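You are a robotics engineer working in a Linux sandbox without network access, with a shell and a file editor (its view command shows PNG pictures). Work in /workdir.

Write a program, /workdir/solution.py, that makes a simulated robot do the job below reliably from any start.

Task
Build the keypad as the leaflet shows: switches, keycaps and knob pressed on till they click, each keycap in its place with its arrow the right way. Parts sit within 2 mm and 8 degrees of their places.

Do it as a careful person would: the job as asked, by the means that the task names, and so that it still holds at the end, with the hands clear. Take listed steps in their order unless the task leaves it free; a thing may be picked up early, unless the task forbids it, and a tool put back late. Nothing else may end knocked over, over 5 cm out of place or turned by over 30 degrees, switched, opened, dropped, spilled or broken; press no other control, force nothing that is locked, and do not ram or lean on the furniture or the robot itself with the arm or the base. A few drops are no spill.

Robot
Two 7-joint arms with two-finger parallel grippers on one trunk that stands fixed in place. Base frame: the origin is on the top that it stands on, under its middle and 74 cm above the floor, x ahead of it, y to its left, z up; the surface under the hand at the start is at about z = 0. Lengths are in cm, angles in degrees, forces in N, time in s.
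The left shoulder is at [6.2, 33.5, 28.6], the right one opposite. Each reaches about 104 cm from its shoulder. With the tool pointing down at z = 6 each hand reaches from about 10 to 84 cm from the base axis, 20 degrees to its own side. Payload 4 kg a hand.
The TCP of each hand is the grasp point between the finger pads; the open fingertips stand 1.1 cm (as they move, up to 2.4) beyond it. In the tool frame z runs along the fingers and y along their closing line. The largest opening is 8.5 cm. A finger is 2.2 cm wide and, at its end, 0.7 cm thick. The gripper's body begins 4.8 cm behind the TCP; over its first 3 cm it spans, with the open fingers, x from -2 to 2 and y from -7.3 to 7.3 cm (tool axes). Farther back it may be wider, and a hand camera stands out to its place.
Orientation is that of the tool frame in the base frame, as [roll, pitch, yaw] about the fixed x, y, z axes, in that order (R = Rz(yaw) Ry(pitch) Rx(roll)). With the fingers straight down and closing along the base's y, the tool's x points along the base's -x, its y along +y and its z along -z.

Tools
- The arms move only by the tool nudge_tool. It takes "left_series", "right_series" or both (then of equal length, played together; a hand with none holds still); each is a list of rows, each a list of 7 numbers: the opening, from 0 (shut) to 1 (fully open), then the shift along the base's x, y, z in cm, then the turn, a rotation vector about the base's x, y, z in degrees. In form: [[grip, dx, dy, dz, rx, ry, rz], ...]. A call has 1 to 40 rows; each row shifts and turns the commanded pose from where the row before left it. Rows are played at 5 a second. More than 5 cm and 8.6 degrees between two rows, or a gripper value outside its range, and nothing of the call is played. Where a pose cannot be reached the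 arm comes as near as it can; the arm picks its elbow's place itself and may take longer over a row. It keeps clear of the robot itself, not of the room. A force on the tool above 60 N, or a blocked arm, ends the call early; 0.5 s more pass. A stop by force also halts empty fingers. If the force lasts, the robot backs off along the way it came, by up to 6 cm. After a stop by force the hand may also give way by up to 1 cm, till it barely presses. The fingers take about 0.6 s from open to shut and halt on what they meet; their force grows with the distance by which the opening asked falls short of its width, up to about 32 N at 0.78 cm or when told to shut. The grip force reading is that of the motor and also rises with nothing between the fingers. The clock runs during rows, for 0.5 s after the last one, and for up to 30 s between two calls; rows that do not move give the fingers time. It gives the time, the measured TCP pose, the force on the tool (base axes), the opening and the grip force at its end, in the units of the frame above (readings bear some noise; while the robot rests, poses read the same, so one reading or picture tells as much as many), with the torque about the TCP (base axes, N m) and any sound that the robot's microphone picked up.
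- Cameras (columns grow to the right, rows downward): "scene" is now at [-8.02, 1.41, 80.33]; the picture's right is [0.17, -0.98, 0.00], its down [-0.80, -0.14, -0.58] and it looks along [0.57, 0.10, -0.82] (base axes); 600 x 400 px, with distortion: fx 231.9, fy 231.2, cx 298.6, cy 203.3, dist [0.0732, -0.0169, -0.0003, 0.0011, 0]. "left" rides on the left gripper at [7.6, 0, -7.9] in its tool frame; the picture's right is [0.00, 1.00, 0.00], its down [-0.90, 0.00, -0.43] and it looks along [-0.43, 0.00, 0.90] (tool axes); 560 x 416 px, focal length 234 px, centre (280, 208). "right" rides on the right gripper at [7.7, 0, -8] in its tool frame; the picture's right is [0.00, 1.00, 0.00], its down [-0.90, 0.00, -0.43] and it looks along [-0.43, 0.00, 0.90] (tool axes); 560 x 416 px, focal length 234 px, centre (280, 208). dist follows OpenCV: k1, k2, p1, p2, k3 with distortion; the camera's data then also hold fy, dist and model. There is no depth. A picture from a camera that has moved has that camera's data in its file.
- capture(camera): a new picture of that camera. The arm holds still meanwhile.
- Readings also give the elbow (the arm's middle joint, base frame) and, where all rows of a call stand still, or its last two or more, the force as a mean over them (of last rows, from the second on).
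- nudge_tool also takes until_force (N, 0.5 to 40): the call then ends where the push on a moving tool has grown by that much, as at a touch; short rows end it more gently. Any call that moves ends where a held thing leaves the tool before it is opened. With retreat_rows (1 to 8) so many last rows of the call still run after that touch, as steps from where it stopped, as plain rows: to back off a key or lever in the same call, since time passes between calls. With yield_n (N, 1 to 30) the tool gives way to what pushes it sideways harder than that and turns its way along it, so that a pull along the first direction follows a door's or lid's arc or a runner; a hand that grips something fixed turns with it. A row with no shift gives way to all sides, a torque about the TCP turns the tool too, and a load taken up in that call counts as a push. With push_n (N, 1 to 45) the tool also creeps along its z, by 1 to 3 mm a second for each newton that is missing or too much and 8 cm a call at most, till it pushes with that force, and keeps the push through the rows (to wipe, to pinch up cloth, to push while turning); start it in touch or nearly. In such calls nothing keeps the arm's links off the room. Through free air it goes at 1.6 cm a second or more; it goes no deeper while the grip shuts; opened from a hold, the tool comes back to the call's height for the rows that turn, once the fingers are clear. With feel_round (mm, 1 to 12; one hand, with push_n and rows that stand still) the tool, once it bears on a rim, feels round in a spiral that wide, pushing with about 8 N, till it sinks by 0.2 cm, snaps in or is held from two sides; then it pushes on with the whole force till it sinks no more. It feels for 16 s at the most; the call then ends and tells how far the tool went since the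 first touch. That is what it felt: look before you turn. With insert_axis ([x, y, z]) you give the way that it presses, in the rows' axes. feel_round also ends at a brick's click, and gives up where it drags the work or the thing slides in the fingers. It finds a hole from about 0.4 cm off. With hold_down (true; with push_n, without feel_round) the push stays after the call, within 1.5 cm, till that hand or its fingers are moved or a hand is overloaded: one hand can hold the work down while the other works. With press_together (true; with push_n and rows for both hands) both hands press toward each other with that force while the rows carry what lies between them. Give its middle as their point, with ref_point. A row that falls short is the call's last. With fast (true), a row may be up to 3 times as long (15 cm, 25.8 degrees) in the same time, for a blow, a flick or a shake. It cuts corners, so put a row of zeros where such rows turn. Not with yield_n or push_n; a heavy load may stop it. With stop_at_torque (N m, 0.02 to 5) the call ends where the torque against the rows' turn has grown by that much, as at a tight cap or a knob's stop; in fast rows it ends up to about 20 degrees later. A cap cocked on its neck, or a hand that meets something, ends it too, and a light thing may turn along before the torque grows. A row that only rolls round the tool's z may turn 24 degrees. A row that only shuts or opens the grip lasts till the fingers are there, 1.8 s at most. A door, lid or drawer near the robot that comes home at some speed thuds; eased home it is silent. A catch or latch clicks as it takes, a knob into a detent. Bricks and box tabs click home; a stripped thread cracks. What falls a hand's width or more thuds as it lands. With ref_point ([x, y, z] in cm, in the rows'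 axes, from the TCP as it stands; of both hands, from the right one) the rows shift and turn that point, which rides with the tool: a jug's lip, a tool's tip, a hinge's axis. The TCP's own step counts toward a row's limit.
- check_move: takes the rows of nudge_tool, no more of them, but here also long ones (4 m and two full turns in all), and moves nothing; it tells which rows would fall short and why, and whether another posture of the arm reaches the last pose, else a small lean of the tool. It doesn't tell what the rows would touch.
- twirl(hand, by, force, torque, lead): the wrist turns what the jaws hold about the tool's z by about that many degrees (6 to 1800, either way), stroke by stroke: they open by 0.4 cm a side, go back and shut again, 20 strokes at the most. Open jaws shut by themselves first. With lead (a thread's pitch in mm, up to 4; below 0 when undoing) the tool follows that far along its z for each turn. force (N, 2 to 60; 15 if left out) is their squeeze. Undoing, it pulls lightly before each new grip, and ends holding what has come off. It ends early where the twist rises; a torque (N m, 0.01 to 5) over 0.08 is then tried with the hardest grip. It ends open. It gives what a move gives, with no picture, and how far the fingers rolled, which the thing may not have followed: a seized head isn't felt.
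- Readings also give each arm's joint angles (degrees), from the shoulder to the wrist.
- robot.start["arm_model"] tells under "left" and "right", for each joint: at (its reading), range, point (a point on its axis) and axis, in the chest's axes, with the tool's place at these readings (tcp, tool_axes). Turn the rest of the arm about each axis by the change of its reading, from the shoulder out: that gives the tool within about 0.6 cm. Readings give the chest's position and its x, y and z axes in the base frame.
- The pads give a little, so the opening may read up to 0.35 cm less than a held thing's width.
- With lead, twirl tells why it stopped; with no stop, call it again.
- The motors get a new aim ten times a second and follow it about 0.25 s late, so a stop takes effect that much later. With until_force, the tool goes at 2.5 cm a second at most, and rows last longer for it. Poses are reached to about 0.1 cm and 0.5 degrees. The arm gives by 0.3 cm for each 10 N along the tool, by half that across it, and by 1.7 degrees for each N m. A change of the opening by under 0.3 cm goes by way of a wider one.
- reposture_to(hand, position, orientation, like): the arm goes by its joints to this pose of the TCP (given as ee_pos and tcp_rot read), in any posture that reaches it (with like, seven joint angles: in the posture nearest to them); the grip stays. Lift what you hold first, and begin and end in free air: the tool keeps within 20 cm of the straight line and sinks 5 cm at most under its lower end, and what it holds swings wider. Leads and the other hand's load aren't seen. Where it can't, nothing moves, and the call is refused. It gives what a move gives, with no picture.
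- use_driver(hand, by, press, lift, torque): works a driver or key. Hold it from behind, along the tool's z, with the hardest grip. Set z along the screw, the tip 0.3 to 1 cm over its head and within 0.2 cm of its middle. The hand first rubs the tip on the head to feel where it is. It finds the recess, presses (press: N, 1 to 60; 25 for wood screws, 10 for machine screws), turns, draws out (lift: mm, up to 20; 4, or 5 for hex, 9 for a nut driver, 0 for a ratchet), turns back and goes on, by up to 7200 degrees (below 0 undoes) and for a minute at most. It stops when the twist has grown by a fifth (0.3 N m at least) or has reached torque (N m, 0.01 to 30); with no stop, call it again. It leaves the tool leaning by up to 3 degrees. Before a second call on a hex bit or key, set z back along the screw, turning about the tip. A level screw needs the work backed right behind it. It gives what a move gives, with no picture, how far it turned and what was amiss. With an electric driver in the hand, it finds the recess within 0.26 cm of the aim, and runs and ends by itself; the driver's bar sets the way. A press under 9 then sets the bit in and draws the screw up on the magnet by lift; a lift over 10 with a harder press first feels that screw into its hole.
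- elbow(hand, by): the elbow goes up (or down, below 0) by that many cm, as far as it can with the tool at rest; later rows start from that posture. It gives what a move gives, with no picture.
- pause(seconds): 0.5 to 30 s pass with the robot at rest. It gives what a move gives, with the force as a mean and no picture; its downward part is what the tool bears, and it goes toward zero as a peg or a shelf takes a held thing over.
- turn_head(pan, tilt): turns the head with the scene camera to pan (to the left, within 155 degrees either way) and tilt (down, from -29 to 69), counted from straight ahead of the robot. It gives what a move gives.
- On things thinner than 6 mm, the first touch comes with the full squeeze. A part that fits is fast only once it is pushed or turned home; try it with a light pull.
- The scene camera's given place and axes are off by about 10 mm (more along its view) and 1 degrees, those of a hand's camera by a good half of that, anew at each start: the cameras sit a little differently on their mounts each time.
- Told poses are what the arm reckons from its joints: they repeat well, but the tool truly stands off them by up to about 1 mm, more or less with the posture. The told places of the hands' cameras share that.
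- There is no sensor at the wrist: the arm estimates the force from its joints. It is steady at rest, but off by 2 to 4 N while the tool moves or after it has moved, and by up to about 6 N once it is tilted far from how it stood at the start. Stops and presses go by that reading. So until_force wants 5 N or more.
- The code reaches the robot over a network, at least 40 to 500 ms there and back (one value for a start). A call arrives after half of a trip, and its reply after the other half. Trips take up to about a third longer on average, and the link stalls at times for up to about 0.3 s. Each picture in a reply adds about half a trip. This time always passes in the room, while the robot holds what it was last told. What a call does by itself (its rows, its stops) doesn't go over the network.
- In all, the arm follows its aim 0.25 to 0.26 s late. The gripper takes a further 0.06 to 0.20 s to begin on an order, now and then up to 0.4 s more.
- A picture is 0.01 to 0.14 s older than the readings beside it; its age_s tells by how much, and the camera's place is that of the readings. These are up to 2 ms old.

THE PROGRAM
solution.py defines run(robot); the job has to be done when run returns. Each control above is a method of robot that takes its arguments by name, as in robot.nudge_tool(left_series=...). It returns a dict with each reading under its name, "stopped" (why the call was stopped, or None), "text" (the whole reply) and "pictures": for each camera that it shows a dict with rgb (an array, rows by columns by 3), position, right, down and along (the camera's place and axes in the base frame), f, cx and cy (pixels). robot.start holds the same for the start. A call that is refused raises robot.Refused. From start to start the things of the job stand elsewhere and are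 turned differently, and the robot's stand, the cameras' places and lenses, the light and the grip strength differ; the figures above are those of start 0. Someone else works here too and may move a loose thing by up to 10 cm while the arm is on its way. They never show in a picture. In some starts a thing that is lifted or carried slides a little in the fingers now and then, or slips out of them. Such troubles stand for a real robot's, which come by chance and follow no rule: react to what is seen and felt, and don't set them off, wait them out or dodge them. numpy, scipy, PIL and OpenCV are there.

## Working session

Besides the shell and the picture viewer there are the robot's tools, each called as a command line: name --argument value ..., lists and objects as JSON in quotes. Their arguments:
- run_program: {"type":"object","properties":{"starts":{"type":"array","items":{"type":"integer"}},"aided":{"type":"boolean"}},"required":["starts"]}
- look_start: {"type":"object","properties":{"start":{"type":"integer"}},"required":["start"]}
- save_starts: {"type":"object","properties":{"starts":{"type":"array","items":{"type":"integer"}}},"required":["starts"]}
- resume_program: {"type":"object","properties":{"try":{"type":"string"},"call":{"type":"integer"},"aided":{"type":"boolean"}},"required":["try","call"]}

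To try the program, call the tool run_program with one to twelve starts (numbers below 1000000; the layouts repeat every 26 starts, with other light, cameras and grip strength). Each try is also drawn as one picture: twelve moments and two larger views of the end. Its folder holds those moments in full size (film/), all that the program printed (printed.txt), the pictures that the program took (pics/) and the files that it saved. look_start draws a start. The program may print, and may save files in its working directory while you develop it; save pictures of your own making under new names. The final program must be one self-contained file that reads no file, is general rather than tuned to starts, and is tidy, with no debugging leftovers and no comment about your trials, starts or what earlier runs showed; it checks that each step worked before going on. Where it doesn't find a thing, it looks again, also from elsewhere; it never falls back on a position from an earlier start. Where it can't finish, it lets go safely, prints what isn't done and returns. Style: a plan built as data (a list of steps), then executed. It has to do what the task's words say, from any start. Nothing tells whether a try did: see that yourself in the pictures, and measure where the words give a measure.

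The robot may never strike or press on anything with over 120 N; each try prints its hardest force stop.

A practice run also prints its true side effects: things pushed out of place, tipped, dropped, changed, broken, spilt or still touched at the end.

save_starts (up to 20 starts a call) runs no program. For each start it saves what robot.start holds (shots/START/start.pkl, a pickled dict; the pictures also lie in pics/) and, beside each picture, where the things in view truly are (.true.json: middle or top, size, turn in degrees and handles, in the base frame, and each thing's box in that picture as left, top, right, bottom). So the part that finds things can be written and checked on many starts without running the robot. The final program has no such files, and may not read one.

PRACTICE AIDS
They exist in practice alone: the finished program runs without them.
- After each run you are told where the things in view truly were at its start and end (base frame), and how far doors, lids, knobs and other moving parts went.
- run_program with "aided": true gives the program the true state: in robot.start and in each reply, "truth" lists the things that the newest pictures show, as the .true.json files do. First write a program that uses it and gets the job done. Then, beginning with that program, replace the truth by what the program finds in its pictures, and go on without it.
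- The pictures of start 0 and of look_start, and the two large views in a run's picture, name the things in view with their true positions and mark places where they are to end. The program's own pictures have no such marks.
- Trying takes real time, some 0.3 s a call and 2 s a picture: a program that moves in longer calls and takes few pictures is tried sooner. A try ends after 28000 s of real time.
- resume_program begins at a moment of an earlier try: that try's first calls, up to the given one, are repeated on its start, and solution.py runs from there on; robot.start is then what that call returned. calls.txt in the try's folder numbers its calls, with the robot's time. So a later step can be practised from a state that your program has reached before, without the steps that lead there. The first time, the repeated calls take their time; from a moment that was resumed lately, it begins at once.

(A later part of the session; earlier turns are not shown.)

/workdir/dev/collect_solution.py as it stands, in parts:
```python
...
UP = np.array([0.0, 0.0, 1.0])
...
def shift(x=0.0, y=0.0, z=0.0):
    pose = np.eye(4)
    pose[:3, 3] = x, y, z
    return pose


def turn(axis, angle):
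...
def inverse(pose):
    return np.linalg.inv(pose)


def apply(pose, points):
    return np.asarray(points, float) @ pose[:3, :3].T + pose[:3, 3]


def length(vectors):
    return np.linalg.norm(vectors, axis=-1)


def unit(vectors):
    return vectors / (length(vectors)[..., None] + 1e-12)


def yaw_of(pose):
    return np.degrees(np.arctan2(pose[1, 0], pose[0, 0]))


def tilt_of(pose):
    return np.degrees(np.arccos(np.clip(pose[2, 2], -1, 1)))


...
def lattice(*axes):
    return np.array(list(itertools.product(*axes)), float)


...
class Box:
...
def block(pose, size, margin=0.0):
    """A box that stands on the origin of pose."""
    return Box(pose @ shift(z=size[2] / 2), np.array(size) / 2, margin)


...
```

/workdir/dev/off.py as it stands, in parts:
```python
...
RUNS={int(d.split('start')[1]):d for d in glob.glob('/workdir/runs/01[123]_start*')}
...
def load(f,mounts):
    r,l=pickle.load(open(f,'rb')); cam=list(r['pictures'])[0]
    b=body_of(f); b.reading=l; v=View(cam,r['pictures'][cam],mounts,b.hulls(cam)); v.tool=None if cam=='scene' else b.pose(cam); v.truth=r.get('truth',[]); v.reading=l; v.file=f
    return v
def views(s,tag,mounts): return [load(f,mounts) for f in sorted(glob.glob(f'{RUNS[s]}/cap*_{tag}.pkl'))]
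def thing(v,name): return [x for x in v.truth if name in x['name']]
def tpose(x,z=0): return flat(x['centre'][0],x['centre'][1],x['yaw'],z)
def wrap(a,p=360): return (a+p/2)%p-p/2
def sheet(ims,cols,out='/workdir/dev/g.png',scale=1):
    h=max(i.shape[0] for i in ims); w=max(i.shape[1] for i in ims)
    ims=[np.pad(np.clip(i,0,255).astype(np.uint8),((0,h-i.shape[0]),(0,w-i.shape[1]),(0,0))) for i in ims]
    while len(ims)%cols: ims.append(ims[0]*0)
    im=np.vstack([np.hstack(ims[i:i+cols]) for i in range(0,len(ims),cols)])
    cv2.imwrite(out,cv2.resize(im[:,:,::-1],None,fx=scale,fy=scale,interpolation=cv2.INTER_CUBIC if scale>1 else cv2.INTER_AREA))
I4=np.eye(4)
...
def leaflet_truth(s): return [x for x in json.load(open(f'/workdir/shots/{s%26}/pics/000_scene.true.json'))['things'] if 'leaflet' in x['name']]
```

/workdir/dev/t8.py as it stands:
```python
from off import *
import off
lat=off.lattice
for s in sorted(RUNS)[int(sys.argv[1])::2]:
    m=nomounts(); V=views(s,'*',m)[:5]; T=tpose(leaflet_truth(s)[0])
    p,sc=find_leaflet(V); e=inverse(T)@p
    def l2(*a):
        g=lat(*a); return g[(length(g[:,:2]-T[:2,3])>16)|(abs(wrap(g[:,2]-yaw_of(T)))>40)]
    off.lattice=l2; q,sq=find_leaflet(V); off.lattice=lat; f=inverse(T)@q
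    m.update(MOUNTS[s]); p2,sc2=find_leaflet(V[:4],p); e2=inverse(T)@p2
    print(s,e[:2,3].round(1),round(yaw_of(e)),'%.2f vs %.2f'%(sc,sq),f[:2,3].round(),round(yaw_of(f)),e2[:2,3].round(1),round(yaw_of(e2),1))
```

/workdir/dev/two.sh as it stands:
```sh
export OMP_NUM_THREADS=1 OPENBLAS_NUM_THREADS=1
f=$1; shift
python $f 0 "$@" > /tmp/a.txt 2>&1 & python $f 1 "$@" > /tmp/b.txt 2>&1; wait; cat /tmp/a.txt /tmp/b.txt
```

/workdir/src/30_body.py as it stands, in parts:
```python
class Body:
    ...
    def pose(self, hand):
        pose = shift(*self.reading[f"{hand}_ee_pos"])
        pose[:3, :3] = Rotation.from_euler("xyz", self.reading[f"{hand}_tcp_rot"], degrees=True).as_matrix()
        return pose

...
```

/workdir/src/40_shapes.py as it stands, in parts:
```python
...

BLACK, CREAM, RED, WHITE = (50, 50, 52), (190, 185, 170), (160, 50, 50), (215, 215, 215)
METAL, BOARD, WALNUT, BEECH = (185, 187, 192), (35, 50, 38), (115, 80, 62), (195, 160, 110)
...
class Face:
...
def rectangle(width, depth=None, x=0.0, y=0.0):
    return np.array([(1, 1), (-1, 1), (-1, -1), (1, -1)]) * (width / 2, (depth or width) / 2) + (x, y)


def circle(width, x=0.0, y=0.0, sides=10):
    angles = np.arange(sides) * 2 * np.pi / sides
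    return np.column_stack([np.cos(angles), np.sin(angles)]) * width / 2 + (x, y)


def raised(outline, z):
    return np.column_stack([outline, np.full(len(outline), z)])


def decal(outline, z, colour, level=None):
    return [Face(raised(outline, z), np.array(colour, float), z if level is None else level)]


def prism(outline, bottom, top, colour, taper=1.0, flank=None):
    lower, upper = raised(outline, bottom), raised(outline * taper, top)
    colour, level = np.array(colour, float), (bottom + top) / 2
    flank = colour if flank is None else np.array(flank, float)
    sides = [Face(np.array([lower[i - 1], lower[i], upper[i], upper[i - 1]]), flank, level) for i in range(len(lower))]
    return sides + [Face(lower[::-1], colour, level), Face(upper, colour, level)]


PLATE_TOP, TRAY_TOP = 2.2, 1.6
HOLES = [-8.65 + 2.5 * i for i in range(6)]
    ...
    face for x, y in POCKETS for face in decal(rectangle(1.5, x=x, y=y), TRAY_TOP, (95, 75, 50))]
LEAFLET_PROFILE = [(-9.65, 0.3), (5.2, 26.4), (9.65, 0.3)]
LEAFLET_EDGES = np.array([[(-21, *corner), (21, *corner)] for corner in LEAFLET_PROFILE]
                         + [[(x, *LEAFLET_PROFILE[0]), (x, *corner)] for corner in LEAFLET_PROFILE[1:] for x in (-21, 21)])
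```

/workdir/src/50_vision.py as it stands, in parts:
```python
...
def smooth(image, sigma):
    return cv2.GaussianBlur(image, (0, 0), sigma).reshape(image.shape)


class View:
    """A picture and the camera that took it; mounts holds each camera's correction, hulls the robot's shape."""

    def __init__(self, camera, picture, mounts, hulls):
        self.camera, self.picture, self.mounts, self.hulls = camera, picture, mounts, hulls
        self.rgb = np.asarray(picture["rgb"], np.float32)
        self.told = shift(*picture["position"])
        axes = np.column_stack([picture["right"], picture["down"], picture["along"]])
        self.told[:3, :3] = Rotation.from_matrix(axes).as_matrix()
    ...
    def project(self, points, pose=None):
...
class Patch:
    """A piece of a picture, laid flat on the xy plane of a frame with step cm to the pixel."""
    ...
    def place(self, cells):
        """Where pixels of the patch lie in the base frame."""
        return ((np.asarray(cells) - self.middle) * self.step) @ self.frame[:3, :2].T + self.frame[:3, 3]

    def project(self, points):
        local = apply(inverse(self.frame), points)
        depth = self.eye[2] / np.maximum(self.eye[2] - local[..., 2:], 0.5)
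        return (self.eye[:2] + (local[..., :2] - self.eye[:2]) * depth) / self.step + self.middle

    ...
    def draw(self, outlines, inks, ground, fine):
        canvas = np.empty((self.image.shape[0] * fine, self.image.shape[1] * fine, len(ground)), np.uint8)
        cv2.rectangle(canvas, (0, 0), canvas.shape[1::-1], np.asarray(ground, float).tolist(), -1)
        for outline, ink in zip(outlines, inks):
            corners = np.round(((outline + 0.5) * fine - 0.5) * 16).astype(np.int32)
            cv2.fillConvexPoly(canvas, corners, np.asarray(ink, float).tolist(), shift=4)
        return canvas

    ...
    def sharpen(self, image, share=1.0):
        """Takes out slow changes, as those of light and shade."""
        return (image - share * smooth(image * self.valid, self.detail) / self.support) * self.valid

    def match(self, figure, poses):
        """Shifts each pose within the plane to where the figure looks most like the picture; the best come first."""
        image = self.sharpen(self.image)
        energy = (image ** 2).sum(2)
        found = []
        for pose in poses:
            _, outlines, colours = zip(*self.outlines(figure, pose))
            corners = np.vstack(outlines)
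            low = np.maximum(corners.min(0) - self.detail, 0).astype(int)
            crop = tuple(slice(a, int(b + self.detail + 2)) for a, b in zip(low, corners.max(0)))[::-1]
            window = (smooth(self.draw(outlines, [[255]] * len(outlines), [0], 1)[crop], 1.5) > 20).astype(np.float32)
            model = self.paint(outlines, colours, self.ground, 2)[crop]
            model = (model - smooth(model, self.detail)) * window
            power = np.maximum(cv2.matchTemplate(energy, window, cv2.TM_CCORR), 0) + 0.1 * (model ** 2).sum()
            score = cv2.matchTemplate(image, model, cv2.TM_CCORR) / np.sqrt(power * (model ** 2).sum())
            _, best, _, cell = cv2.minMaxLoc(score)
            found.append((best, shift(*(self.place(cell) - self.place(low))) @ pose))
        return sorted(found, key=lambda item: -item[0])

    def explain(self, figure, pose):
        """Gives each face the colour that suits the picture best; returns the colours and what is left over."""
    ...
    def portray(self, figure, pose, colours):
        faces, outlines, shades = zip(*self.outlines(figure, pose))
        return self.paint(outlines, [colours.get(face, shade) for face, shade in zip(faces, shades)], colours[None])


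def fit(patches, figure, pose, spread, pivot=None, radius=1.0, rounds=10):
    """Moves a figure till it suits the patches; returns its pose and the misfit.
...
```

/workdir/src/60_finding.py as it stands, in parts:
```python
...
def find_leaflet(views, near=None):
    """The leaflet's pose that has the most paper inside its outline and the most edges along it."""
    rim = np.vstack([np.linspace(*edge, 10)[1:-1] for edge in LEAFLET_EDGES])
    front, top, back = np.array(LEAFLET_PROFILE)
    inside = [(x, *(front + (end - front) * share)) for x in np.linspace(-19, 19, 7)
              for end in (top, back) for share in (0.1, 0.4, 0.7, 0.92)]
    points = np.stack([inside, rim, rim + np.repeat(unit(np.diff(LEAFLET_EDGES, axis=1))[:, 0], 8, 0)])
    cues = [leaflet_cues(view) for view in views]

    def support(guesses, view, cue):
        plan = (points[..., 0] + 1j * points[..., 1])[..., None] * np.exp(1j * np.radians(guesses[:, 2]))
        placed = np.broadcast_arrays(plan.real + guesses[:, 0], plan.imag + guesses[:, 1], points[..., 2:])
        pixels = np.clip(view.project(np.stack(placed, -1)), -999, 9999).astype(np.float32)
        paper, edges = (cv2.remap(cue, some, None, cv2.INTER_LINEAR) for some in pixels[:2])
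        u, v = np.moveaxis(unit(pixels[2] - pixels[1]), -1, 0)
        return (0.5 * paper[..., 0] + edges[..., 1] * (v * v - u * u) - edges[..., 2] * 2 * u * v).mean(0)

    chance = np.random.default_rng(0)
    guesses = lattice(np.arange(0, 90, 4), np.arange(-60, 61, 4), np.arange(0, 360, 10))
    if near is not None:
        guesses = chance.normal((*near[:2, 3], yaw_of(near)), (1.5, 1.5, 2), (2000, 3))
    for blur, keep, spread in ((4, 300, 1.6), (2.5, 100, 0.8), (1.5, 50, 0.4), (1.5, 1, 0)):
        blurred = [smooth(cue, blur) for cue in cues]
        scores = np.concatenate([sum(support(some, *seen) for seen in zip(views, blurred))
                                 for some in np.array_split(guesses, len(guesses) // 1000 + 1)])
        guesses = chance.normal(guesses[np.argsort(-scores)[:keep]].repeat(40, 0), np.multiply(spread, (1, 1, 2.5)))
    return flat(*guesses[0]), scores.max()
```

```bash
cd /workdir && python - <<'E'
s=open('src/60_finding.py').read()
a=s.index("    def support("); b=s.index("    chance =")
s=s[:a]+'''    def support(guesses, view, cue):
        heading, middle = np.exp(1j * np.radians(guesses[:, 2])), guesses[:, 0] + 1j * guesses[:, 1]
        plan = (points[..., 0] + 1j * points[..., 1])[..., None] * heading + middle
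        placed = np.stack(np.broadcast_arrays(plan.real, plan.imag, points[..., 2:]), -1)
        pixels = np.clip(view.project(placed), -999, 9999).astype(np.float32)
        paper, edges = (cv2.remap(cue, some, None, cv2.INTER_LINEAR) for some in pixels[:2])
        behind = ((complex(*view.pose[:2, 3]) - middle) / heading).imag - front[0]
        facing = np.clip(1.3 - 1.5 * np.arctan2(behind, view.pose[2, 3]), 0, 1.5)
        paper = np.where(paper[..., 0] > 0, facing, 1) * paper[..., 0]
        u, v = np.moveaxis(unit(pixels[2] - pixels[1]), -1, 0)
        return (0.5 * paper + edges[..., 1] * (v * v - u * u) - edges[..., 2] * 2 * u * v).mean(0)

'''+s[b:]
s=s.replace("blurred = [smooth(cue, blur) for cue in cues]","blurred = [smooth(cue, blur) * np.float32([near is None or 0.3, 1, 1]) for cue in cues]")
open('src/60_finding.py','w').write(s)
E
sed -i "s/find_leaflet(V\[:4\],p)/find_leaflet(V[:4]+views(s,'cal',m),p)/" dev/t8.py; sh dev/two.sh dev/t8.py | paste - -
```

```text
26 [-1.9  1.7] -1 3.39 vs 2.12 [1. 2.] 178 [-0.1  0.3] 0.3	28 [1.1 0.9] -1 3.30 vs 2.31 [1. 1.] 180 [0.  0.2] -0.6
30 [-0.1  0.9] 0 2.36 vs 1.38 [-29.  -2.] 11 [0.2 0.3] 0.7	32 [0.7 1.8] -2 2.84 vs 1.81 [1. 2.] -179 [0.  0.2] -0.1
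34 [ 0.  -0.3] -3 2.50 vs 1.29 [-15.   6.] 86 [ 0.1 -0.6] 1.2	36 [ 2.8 -0.7] 0 2.14 vs 1.55 [-69.  -5.] 76 [-0.1  0.4] 0.1
38 [-3.3  0.7] 0 2.78 vs 1.94 [-59. -35.] 103 [0.  0.4] 0.3	40 [ 1.2 -0. ] 0 3.53 vs 2.33 [11.  0.] 3 [-0.   0.1] -1.0
42 [0.  0.1] 1 3.00 vs 1.76 [-2.  0.] -178 [-0.2  0.3] 0.3	44 [-0.4  0.2] -1 2.39 vs 1.45 [2. 0.] 179 [-0.2  0.2] -0.3
46 [1.4 1.2] -1 3.14 vs 2.16 [-14.   1.] 8 [-0.1  0.3] -0.2	48 [0.8 0.9] 0 2.14 vs 1.05 [-29.   6.] 91 [-0.3  0.2] 0.2
50 [-1.5  2.2] 0 2.19 vs 1.50 [-61. -32.] 105 [-0.   0.2] -0.5	27 [-0.5 -1. ] -1 3.26 vs 1.84 [-0. -3.] -177 [-0.   0.3] 0.4
29 [0.4 0.5] 2 2.71 vs 1.78 [12.  1.] 2 [-0.1  0.4] 0.0	31 [ 0.4 -0.3] -1 2.40 vs 1.32 [-29.  10.] 85 [-1.3 -4.1] -4.7
33 [-0.6 -2.2] 1 2.04 vs 1.12 [-13.  -2.] -5 [-0.3  0.5] 0.4	35 [-0.8  1.2] 4 3.47 vs 2.00 [12.  2.] 1 [-0.1  0.1] 1.1
37 [ 0.  -1.4] 0 2.73 vs 1.79 [ 0. -2.] -179 [-2.2  0.2] 0.3	39 [-1.1  1.3] 0 2.48 vs 1.42 [0. 0.] 180 [0.4 0.2] -0.4
41 [0.1 0.8] 0 3.45 vs 1.78 [-11.  -2.] 12 [0.1 0.4] -0.5	43 [-0.3 -1.8] 1 2.86 vs 2.20 [-0. -2.] -179 [-0.1  0.2] -0.3
45 [ 0.5 -0.3] 1 2.89 vs 1.76 [-3. -1.] 180 [-0.1  0.1] -0.1	47 [ 0.3 -0. ] 0 3.60 vs 2.05 [-13.   0.] -1 [0.2 0. ] -0.4
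49 [2.1 1.6] -1 2.76 vs 2.01 [2. 2.] 179 [-0.2  0.4] -0.3	51 [-0.9 -0.2] -2 1.97 vs 1.13 [-30.  11.] -97 [0.1 0.5] 0.5
```

```bash
cd /workdir && python - <<'E'
s=open('src/40_shapes.py').read()
a=s.index("PLATE_TOP, TRAY_TOP"); b=s.index("LEAFLET_PROFILE =")
s=s[:a]+'''def wedge(base, tip, half):
    return np.array([(base, half), (base, -half), (tip, 0)])


@dataclass(eq=False)
class Kind:
    """A sort of part. Its frame has the origin in the middle of its foot."""
    name: str
    shape: list
    tint: tuple
    width: float
    height: float
    period: int      # it looks the same after this turn about its axis
    tilts: tuple     # those at which it comes to rest
    grip: float      # height of the fingertips over its foot while it is pressed on
    seat: float      # height of its foot in the finished keypad
    snag: float      # how far over its seat it stops when it misses

    def middle(self, pose):
        return apply(pose, (0, 0, self.height / 2))

    def underside(self, pose):
        return apply(pose, np.vstack([face.corners for face in self.shape]))[:, 2].min()

    def resting(self, point, yaw, tilt):
        """Its pose when it rests over a point."""
        pose = turn("z", yaw) @ turn("y", tilt) @ shift(z=-self.height / 2)
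        return shift(*point) @ shift(z=-self.underside(pose)) @ pose

    def box(self, pose, margin=0.0):
        return block(pose, (self.width, self.width, self.height), margin)


def keycap(name, colour, sign, heading):
    marks = [apply(turn("z", heading), raised(outline, 0))[:, :2] for outline in sign]
    shape = prism(rectangle(2.0), 0, 1.2, colour, 0.915) + [decal(mark, 1.2, WHITE) for mark in marks]
    return Kind(f"{name} keycap", shape, colour, 1.95, 1.2, 360, (0, 94, 180), 0.25, 2.6, 0.4)


DOUBLE = [wedge(-0.45, 0.04, 0.38), wedge(-0.01, 0.48, 0.38)]
KEYCAPS = [keycap("blue", (72, 104, 170), DOUBLE, 180),
           keycap("green", (62, 132, 74), [wedge(-0.32, 0.48, 0.45)], 0),
           keycap("orange", (205, 113, 52), DOUBLE, 0),
           keycap("purple", (115, 75, 140), [wedge(-0.38, 0.46, 0.45)], 90),
           keycap("teal", (53, 133, 128), [wedge(-0.38, 0.46, 0.45)], -90),
           keycap("red", (185, 62, 56), [wedge(-0.38, 0.13, 0.38), rectangle(0.22, 0.76, 0.26)], 0)]
SWITCH_TOP = (prism(rectangle(1.56), 0.8, 0.9, CREAM) + prism(rectangle(1.48), 0.9, 1.56, BLACK, 0.94)
              + prism(rectangle(0.69), 1.56, 1.63, RED) + prism(circle(0.44, sides=4), 1.63, 2.0, RED))
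SWITCH_FOOT = prism(circle(0.38, sides=6), 0, 0.3, CREAM) + prism(rectangle(1.24), 0.3, 0.8, CREAM, 1.15)
SWITCH = Kind("switch", SWITCH_FOOT + SWITCH_TOP, (92, 66, 68), 1.53, 2.0, 90, (0, 35, 93, 140, 180), 0.94, 1.4, 0.45)
KNOB = Kind("knob", prism(circle(2.82, sides=16), 0, 1.6, COPPER) + prism(circle(2.82, sides=16), 1.6, 1.8, COPPER, 0.9),
            COPPER, 2.8, 1.8, 15, (0, 90, 180), 0.4, 2.5, 1.2)
KINDS = [SWITCH, *KEYCAPS, KNOB]

CASE_SIZE, TRAY_SIZE = (23.0, 5.2, 2.2), (13.6, 7.6, 1.6)
HOLES = lattice(np.arange(6) * 2.5 - 8.65, [0], CASE_SIZE[2:])
SHAFT_AT = 8.04
POCKETS = lattice((-4.2, 0, 4.2), (-2.1, 2.1), [0.8])
CASE = (prism(rectangle(*CASE_SIZE[:2]), 0, 2.2, WALNUT, flank=(130, 125, 120))
        + [decal(rectangle(21.4, 5.2), 2.2, METAL)] + [decal(rectangle(1.42, x=x), z, BOARD) for x, _, z in HOLES])
SHAFT = prism(circle(1.16, sides=6), 2.2, 2.35, METAL) + prism(circle(0.62), 2.35, 3.7, METAL)
TRAY = prism(rectangle(*TRAY_SIZE[:2]), 0, 1.6, BEECH) + [
    decal(rectangle(1.5, x=x, y=y), 1.6, (95, 75, 50)) for x, y, _ in POCKETS]
'''+s[b:]
s=s.replace('''def decal(outline, z, colour, level=None):
    return [Face(raised(outline, z), np.array(colour, float), z if level is None else level)]''','''def decal(outline, z, colour):
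    return Face(raised(outline, z), np.array(colour, float), z)''')
s=s.replace("BLACK, CREAM, RED, WHITE = (50, 50, 52), (190, 185, 170), (160, 50, 50), (215, 215, 215)","BLACK, CREAM, RED, WHITE, COPPER = (62, 61, 63), (200, 196, 184), (175, 62, 58), (222, 218, 212), (200, 128, 85)")
s=s.replace("def circle(width, x=0.0, y=0.0, sides=10):","def circle(width, sides=10):").replace(" * width / 2 + (x, y)"," * width / 2")
s+='''

def leaflet_boxes(pose, margin):
    return [Box(pose @ shift(y=-9.65) @ turn("x", 60.5) @ shift(0, 15.2, -0.3), (21, 15.2, 0.4), margin),
            block(pose, (42, 19.3, 0.5), margin), block(pose @ shift(y=2), (27, 12, 9), margin),
            block(pose @ shift(y=2.5), (27, 5, 17), margin)]


def leaflet_hull(pose, margin):
    points = np.vstack([np.linspace(*edge, 9) for edge in LEAFLET_EDGES])
    return apply(pose, points + margin * np.sign(points) * (1, 1, 0))
'''
open('src/40_shapes.py','w').write(s)
E
cat >> src/60_finding.py <<'E'


def tones(rgb):
    """Brightness and two measures of colour that hardly change with the light."""
    red, green, blue = np.moveaxis(np.maximum(rgb, 0), -1, 0)
    level = (red + green + blue) / 3 + 30
    return np.stack([0.5 * np.log(level), (red - green) / level, (red + green - 2 * blue) / level / 2], -1)


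@dataclass(eq=False)
class Spot:
    """Something of a part's size that stands out from its surroundings."""
    point: np.ndarray
    strength: float
    tone: np.ndarray
    ground: np.ndarray

    def likeness(self, kind):
        seen, usual = (self.tone - self.ground)[1:], (tones(np.array(kind.tint, float)) - self.ground)[1:]
        return float(unit(seen) @ unit(usual))


def find_spots(patch):
    filled = np.where(patch.valid > 0, patch.image, smooth(patch.image * patch.valid, patch.detail) / patch.support)
    ground = tones(cv2.medianBlur(np.clip(filled, 0, 255).astype(np.uint8), 2 * int(3.2 / patch.step) + 1).astype(np.float32))
    tone = tones(filled)
    sigma = 0.8 / patch.step
    contrast = smooth(length(smooth(tone - ground, 0.7)) * patch.valid[..., 0], sigma)
    xx, yy, xy = (cv2.Sobel(contrast, -1, *order) / 4 for order in ((2, 0), (0, 2), (1, 1)))
    strength = -((xx + yy) / 2 + np.hypot((xx - yy) / 2, xy)) * sigma ** 2 * patch.valid[..., 0]
    peaks = (strength == ndimage.maximum_filter(strength, int(2.2 / patch.step))) & (strength > 0.008)
    tone = smooth(tone, 0.4 / patch.step)
    return [Spot(patch.place((u, v)), strength[v, u], tone[v, u], ground[v, u]) for v, u in np.argwhere(peaks)]
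E
cat > dev/t10.py <<'E'
from off import *
COL={'switch':(0,0,0),'blue':(0,0,255),'green':(0,170,0),'orange':(255,140,0),'purple':(160,0,200),'teal':(0,190,190),'red':(255,0,0),'knob':(130,80,30)}
ims=[];ims2=[]
for tag in ('scene','over','keyswitch'):
    im=np.full((400,500,3),255,np.uint8); im2=im.copy(); miss=[]; nf=0;nv=0
    for s in sorted(RUNS):
        m=dict(MOUNTS[s])
        for v in (views(s,tag,m)+(views(s,'redkeycap',m) if tag=='keyswitch' else []))[::1 if tag!='keyswitch' else -3]:
            if tag=='scene':
                T=tpose(thing(v,'case')[0]); r=Patch(v,shift(*T[:2,3],2.2),20,.3).match([(CASE,I4)],[T@turn('z',a) for a in (-2,0,2)])[0][1]
                m['scene']=inverse(v.told)@shift(*(T[:3,3]-r[:3,3]))@v.told
            c=v.pose[:3,3]-v.pose[:3,2]*(v.pose[2,3]-1)/v.pose[2,2]
            p=Patch(v,shift(*c),{'scene':60,'over':25,'keyswitch':12}[tag],.25,[leaflet_hull(tpose(leaflet_truth(s)[0]),1.5)]); S=find_spots(p); nv+=1
            used=set()
            for x in v.truth:
                k=[k for k in COL if k in x['name']]
                u=p.project(x['centre']).round().astype(int)
                if not k or u.min()<4 or u.max()>p.image.shape[0]-5 or not p.valid[u[1]-4:u[1]+5,u[0]-4:u[0]+5].all(): continue
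                q=min(S,key=lambda q:length(q.point-p.place(u)))
                if length(q.point-p.place(u))>(2.5 if tag=='scene' else 1.2): miss.append((s,k[0],x['centre'][2])); continue
                used.add(q); d=q.tone-q.ground; cv2.circle(im,(int(200+d[1]*250),int(230-d[2]*220)),2,COL[k[0]],-1)
                cv2.circle(im2,(int(q.strength*2500),int(390-length(d[1:])*300)),2,COL[k[0]],-1)
            for q in S:
                if q not in used and q.ground[2]<.25:
                    nf+=1; d=q.tone-q.ground; cv2.circle(im,(int(200+d[1]*250),int(230-d[2]*220)),0,(170,170,170),-1); cv2.circle(im2,(int(q.strength*2500),int(390-length(d[1:])*300)),0,(170,170,170),-1)
    print(tag,miss,nf/nv); ims.append(im); ims2.append(im2)
sheet(ims+ims2,3)
E
python dev/t10.py
```

```text
scene [(32, 'switch', 1.8)] 46.0
over [(31, 'switch', 1.8), (35, 'switch', 1.8), (35, 'switch', 1.8), (39, 'switch', 1.8), (40, 'switch', 1.8), (47, 'switch', 1.8), (48, 'switch', 0.8)] 15.865384615384615
keyswitch [(29, 'switch', 1.0), (30, 'switch', 1.8)] 8.753246753246753
```

View /workdir/dev/g.png

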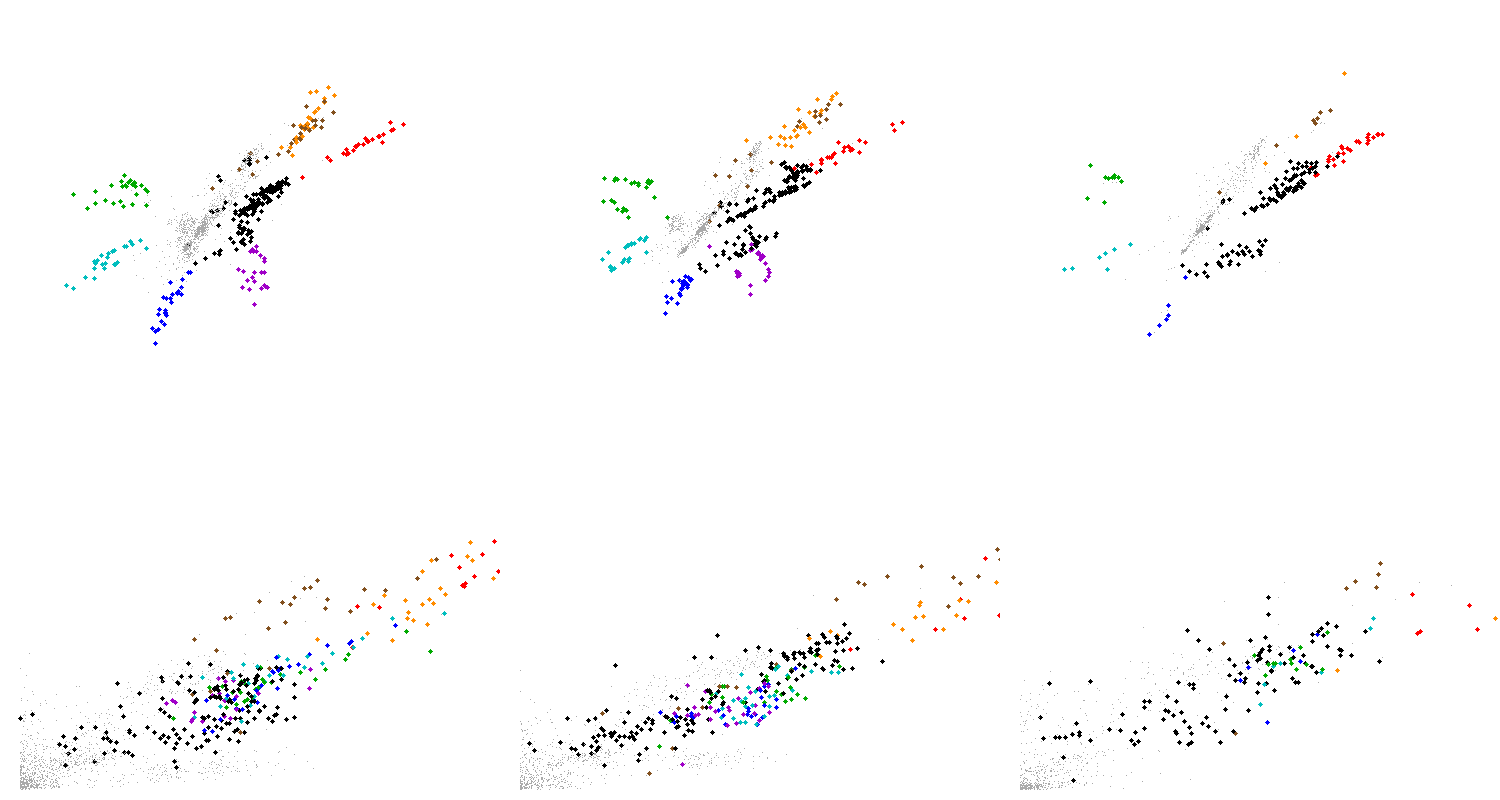

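```bash
cd /workdir
cat >> src/50_vision.py <<'E'


def resemblance(patch, figure, pose, colours=None):
    """How well a figure's look agrees with the picture round it, up to 1."""
    outlines = [outline for _, outline, _ in patch.outlines(figure, pose)]
    window = smooth(patch.draw(outlines, [[255]] * len(outlines), [0], 1), 1.5) > 20
    drawn = patch.portray(figure, pose, colours or {None: patch.ground})
    seen, drawn = (smooth(patch.sharpen(image), 0.7) * window for image in (patch.image, drawn))
    seen, drawn = ((image - 0.6 * image.mean(2, keepdims=True)).ravel() for image in (seen, drawn))
    return float(unit(seen) @ unit(drawn))
E
cat >> src/60_finding.py <<'E'


@dataclass(eq=False)
class Part:
    kind: Kind
    pose: np.ndarray
    score: float = 1.0

    @property
    def middle(self):
        return self.kind.middle(self.pose)


def alone(shape):
    return [(shape, np.eye(4))]


def identify(view, point, floor, kinds, hulls=()):
    """The part that best explains what is seen toward a point, if it rests at the height of floor."""
    eye = view.pose[:3, 3]
    point = eye + (point - eye) * (floor + 1 - eye[2]) / (point[2] - eye[2])
    coarse, fine = (Patch(view, shift(*point), 3.3, step, hulls) for step in (0.12, 0.075))
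    guesses = []
    for kind in kinds:
        for tilt in kind.tilts:
            yaws = range(0, 360 if tilt % 180 else min(kind.period, 90 if tilt else 360), 15)
            found = coarse.match(alone(kind.shape), [kind.resting(point - UP, yaw, tilt) for yaw in yaws])
            turns = range(0, kind.period, 90) if tilt < 180 else [0]
            guesses += [(found[0][0], kind, found[0][1] @ turn("z", angle)) for angle in turns]
    best = max(guess[0] for guess in guesses)
    if best < 0.4: return None
    fits = [(*fit([fine], alone(kind.shape), pose, (1, 1, 0, 0, 0, 20), shift(*kind.middle(pose)), rounds=5), kind)
            for score, kind, pose in guesses if score > best - 0.15]
    pose, misfit, kind = min(fits, key=lambda item: item[1])
    part = Part(kind, pose, resemblance(fine, alone(kind.shape), pose))
    part.info = (best, resemblance(fine, alone(kind.shape), pose, fine.explain(alone(kind.shape), pose)[0]),
                 [(k.name, round(tilt_of(p)), round(yaw_of(p)), round(m), round(resemblance(fine, alone(k.shape), p),3)) for p, m, k in fits])
    return part
E
cat > dev/t11.py <<'E'
from off import *
out=[]
for s in sorted(RUNS)[int(sys.argv[1])::2]:
    m=MOUNTS[s]; H=[leaflet_hull(tpose(leaflet_truth(s)[0]),0.5)]
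    for v in views(s,'keyswitch',m)[::2]+views(s,'second',m)+views(s,'*keycap',m)[1::2]+views(s,'copperknob',m):
        ray=v.pose[:3,:3]@(0,-.18,1); c=v.pose[:3,3]-ray*(v.pose[2,3]-1)/ray[2]
        p=Patch(v,shift(*c),13,.25,H)
        for q in find_spots(p):
            u=p.project(q.point).round().astype(int)
            if length(q.point-c)>9 or not p.valid[u[1]-6:u[1]+7,u[0]-6:u[0]+7].all(): continue
            X=[x for x in v.truth if 'case' not in x['name'] and length(p.place(p.project(x['centre']))-q.point)<1.6]
            x=X[0] if X else None
            floor=0.8 if x and x['centre'][2]>1.7 else 0
            kinds=[k for k in KINDS if k is SWITCH or q.likeness(k)>0.8]
            t=time.time(); P=identify(v,q.point,floor,kinds,H)
            out.append((v.file,q.point,x,None if P is None else (P.kind.name,P.pose,P.score,P.info,P.middle),time.time()-t))
pickle.dump(out,open(f'/tmp/id{sys.argv[1]}.pkl','wb'))
E
cat > dev/t12.py <<'E'
from off import *
R=sum([pickle.load(open(f'/tmp/id{i}.pkl','rb')) for i in (0,1)],[])
print(len(R),np.mean([r[4] for r in R]))
good={};ims=[]
def show(f,pt,P):
    s=int(f.split('start')[1].split('/')[0]); v=load(f,MOUNTS[s]); p=Patch(v,shift(*pt),2.6,.06); fig=alone([k for k in KINDS if k.name==P[0]][0].shape)
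    ims.append(np.vstack([p.image,p.portray(fig,P[1],p.explain(fig,P[1])[0])]))
for f,pt,x,P,t in R:
    if not x: continue
    if P is None: print('missed',f[-32:],x['name'],x['tilt']); continue
    per={'switch':90,'knob':1}.get(P[0],360)
    ok=P[0] in x['name'] and abs(tilt_of(P[1])-x['tilt'])<12 and length(P[4][:2]-x['centre'][:2])<.45 and (x['tilt']>5 or abs(wrap(yaw_of(P[1])-x['yaw'],per))<4)
    if ok: good.setdefault((P[0][-6:],x['tilt']>5),[]).append((P[2],P[3][0],P[3][1]))
    else: print('BAD',f[-32:-12],x['name'],x['tilt'],x['yaw'],x['centre'][2],'%.2f'%length(P[4][:2]-x['centre'][:2]),sorted(P[3][2],key=lambda a:a[3])[:2]); show(f,pt,P)
for k,a in good.items(): print(k,len(a),np.quantile(a,(0,.05,.5),axis=0).T.round(2).tolist())
F=sorted([r for r in R if not r[2] and r[3]],key=lambda r:-r[3][2])
print(len(F),[(r[3][0],round(tilt_of(r[3][1])),round(r[3][2],2),round(r[3][3][1],2)) for r in F[:12]])
for r in F[:12]: show(r[0],r[1],r[3])
sheet(ims[-42:],14,scale=1.5)
E
time sh dev/two.sh dev/t11.py; python dev/t12.py | cut -c1-420 | tail -40
```

```text
1123 0.3746678160432185
BAD ns/012_start28/cap01 key switch 92 93.0 0.8 0.12 [('switch', 180, -177, 4488, 0.617), ('switch', 140, -87, 4519, 0.713)]
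BAD 012_start30/cap015_k key switch 0 -61.0 1.0 0.23 [('switch', 180, -152, 2412, 0.357), ('switch', 140, -150, 2460, 0.491)]
BAD 012_start30/cap015_k key switch 0 135.0 1.8 0.02 [('switch', 180, -134, 3983, 0.659), ('switch', 93, -135, 4115, 0.508)]
BAD 012_start38/cap026_r copper knob 0 25.0 0.9 0.69 [('switch', 180, -164, 2317, 0.425), ('switch', 140, -153, 2339, 0.462)]
BAD 012_start40/cap015_k key switch 0 0.0 1.8 0.06 [('switch', 140, 1, 4216, 0.554), ('switch', 93, 90, 4315, 0.455)]
BAD 013_start44/cap015_k key switch 0 90.0 1.8 0.22 [('switch', 180, -179, 6120, 0.611), ('switch', 140, 1, 6667, 0.583)]
BAD 013_start46/cap011_k key switch 92 -44.0 0.8 0.10 [('switch', 140, 135, 1362, 0.624), ('switch', 180, -134, 1385, 0.543)]
BAD 13_start46/cap027_co copper knob 0 15.0 0.9 1.38 [('switch', 93, -60, 2818, 0.416), ('switch', 140, -44, 2847, 0.411)]
BAD 013_start50/cap013_k key switch 0 -82.0 1.0 0.44 [('switch', 180, -173, 1648, 0.349), ('switch', 140, -178, 1706, 0.492)]
BAD 011_start27/cap011_k key switch 0 -90.0 1.8 0.28 [('switch', 35, -2, 4624, 0.723), ('switch', 0, 0, 4638, 0.867)]
BAD 011_start27/cap016_k key switch 0 -43.0 1.0 0.16 [('switch', 180, -134, 975, 0.425), ('switch', 140, 139, 997, 0.535)]
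BAD 011_start29/cap011_k key switch 28 71.0 1.0 3.25 [('switch', 0, 1, 5073, 0.423), ('switch', 35, -177, 5073, 0.476)]
BAD ns/011_start29/cap01 key switch 28 71.0 1.0 3.01 [('switch', 0, -1, 5817, 0.435), ('switch', 35, -91, 5843, 0.562)]
BAD 011_start31/cap016_k key switch 92 165.0 0.8 0.79 [('switch', 93, 164, 3052, 0.713)]
BAD 012_start33/cap011_k key switch 0 10.0 1.0 0.35 [('switch', 35, 95, 1581, 0.611), ('switch', 0, 44, 1668, 0.658)]
BAD 012_start35/cap011_k key switch 0 143.0 1.0 2.84 [('switch', 140, 0, 4528, 0.602), ('switch', 93, 2, 4552, 0.517)]
BAD 12_start37/cap027_co copper knob 0 -66.0 0.9 1.99 [('switch', 140, -58, 1434, 0.3), ('red keycap', 94, -10, 1439, 0.385)]
BAD 013_start41/cap015_k key switch 0 -90.0 1.8 0.17 [('switch', 140, -179, 3429, 0.603), ('switch', 93, 0, 3505, 0.511)]
BAD 013_start51/cap015_k key switch 0 90.0 1.8 0.09 [('switch', 180, 180, 5939, 0.553), ('switch', 140, 89, 6185, 0.548)]
('switch', False) 130 [[0.64, 0.78, 0.92], [0.45, 0.56, 0.75], [0.8, 0.92, 0.95]]
('keycap', False) 139 [[0.76, 0.86, 0.93], [0.6, 0.73, 0.82], [0.9, 0.95, 0.97]]
('knob', False) 34 [[0.65, 0.72, 0.8], [0.48, 0.48, 0.71], [0.78, 0.89, 0.96]]
('switch', True) 11 [[0.72, 0.76, 0.89], [0.65, 0.7, 0.85], [0.88, 0.88, 0.96]]
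547 [('switch', 0, 0.91, 0.94), ('switch', 0, 0.91, 0.96), ('switch', 0, 0.89, 0.95), ('switch', 0, 0.89, 0.95), ('switch', 35, 0.86, 0.9), ('switch', 0, 0.82, 0.93), ('switch', 0, 0.79, 0.95), ('switch', 0, 0.78, 0.94), ('switch', 0, 0.77, 0.95), ('switch', 0, 0.76, 0.96), ('switch', 0, 0.76, 0.96), ('switch', 0, 0.76, 0.92)]
real	3m36.447s
user	6m59.896s
sys	0m0.311s
```

```bash
cd /workdir && python - <<'E'
s=open('src/50_vision.py').read()
s=s.replace("def match(self, figure, poses):","def match(self, figure, poses, reach=np.inf, dulling=0.0):")
s=s.replace("        image = self.sharpen(self.image)\n        energy","        image = dulled(self.sharpen(self.image), dulling)\n        energy")
s=s.replace("model = (model - smooth(model, self.detail)) * window","model = dulled(model - smooth(model, self.detail), dulling) * window")
s=s.replace("            _, best, _, cell = cv2.minMaxLoc(score)","""            down, right = np.ogrid[:score.shape[0], :score.shape[1]]
            near = np.hypot(right - low[0], down - low[1]) * self.step <= reach
            _, best, _, cell = cv2.minMaxLoc(score * near)""")
s=s.replace("class View:",'''def dulled(image, share):
    """Lets brightness count less than colour."""
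    return image - share * image.mean(2, keepdims=True)


class View:''')
s=s.replace("""    seen, drawn = (smooth(patch.sharpen(image), 0.7) * window for image in (patch.image, drawn))
    seen, drawn = ((image - 0.6 * image.mean(2, keepdims=True)).ravel() for image in (seen, drawn))
    return float(unit(seen) @ unit(drawn))""","""    seen, drawn = (dulled(smooth(patch.sharpen(image), 0.7), 0.65) * window for image in (patch.image, drawn))
    return float(unit(seen.ravel()) @ unit(drawn.ravel()))""")
open('src/50_vision.py','w').write(s)
s=open('src/60_finding.py').read()
a=s.index("    coarse, fine = (Patch")
s=s[:a]+'''    coarse, guesses = Patch(view, shift(*point), 3.6, 0.12, hulls), []
    for kind in kinds:
        for tilt in kind.tilts:
            yaws = range(0, 360 if tilt % 180 else min(kind.period, 90), 15)
            poses = [kind.resting(point - UP, yaw, tilt) for yaw in yaws]
            score, pose = coarse.match(alone(kind.shape), poses, 1.4, 0.65)[0]
            guesses += [(score + 0.1 * (tilt == 0), kind, pose @ turn("z", angle))
                        for angle in range(0, kind.period if tilt < 180 else 1, 90)]
    best, parts = max(guess[0] for guess in guesses), []
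    for score, kind, pose in guesses:
        if score > max(0.45, best - 0.15):
            figure, fine = alone(kind.shape), Patch(view, shift(*kind.middle(pose)), 1 + 0.6 * kind.width, 0.07, hulls)
            pose, _ = fit([fine], figure, pose, (1, 1, 0, 0, 0, 20), fine.frame, rounds=5)
            scores = [resemblance(fine, figure, pose, colours) for colours in (None, fine.explain(figure, pose)[0])]
            parts.append(Part(kind, pose, np.mean(scores) + 0.04 * (tilt_of(pose) < 1)))
    if not parts: return None
    part = max(parts, key=lambda part: part.score)
    part.info = (best, 0, [(p.kind.name, round(tilt_of(p.pose)), round(yaw_of(p.pose)), -round(float(p.score),3)) for p in parts])
    return part
'''
open('src/60_finding.py','w').write(s)
s=open('dev/t12.py').read()
s=s.replace("append((P[2],P[3][0],P[3][1]))","append((P[2],P[3][0],P[2]+sorted([a[3] for a in P[3][2]]+[0])[1]))")
s=s.replace("if not r[2] and r[3]]","if not r[2] and r[3] and r[3][2]>.6 and min(length(r[3][4][:2]-x['centre'][:2]) for x in load(r[0],0).truth if 'case' not in x['name'])>1]")
open('dev/t12.py','w').write(s)
E
time sh dev/two.sh dev/t11.py; python dev/t12.py | cut -c1-420 | tail -30
```

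```text
1123 0.27610619707183975
BAD ns/012_start28/cap01 key switch 92 93.0 0.8 0.04 [('switch', 140, -87, -0.737), ('switch', 180, -177, -0.709)]
BAD ns/013_start42/cap01 key switch 92 96.0 0.8 0.61 [('switch', 93, 7, -0.732)]
BAD 013_start44/cap015_k key switch 0 90.0 1.8 0.23 [('switch', 180, -180, -0.703), ('switch', 140, 90, -0.58)]
BAD 013_start50/cap013_k key switch 0 -82.0 1.0 0.09 [('switch', 180, -172, -0.594), ('switch', 140, -177, -0.559)]
BAD ns/013_start47/cap01 key switch 36 13.0 0.9 0.42 [('switch', 0, 22, -0.897), ('switch', 35, 113, -0.877)]
('switch', False) 139 [[0.72, 0.84, 0.98], [0.55, 0.71, 0.93], [0.02, 0.07, 0.96]]
('keycap', False) 139 [[0.92, 0.95, 0.99], [0.73, 0.81, 0.88], [0.04, 0.04, 0.16]]
('knob', False) 37 [[0.75, 0.79, 0.92], [0.72, 0.77, 0.87], [0.02, 0.03, 0.08]]
('switch', True) 13 [[0.67, 0.68, 0.92], [0.59, 0.61, 0.8], [0.01, 0.04, 0.92]]
281 [('switch', 0, np.float64(0.86), 0), ('switch', 0, np.float64(0.82), 0), ('switch', 0, np.float64(0.82), 0), ('switch', 0, np.float64(0.81), 0), ('switch', 0, np.float64(0.81), 0), ('switch', 0, np.float64(0.8), 0), ('switch', 0, np.float64(0.8), 0), ('switch', 140, np.float64(0.8), 0), ('switch', 140, np.float64(0.8), 0), ('switch', 0, np.float64(0.79), 0), ('switch', 0, np.float64(0.79), 0), ('switch', 0, np.fl
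real	2m40.982s
user	5m10.176s
sys	0m0.295s
```

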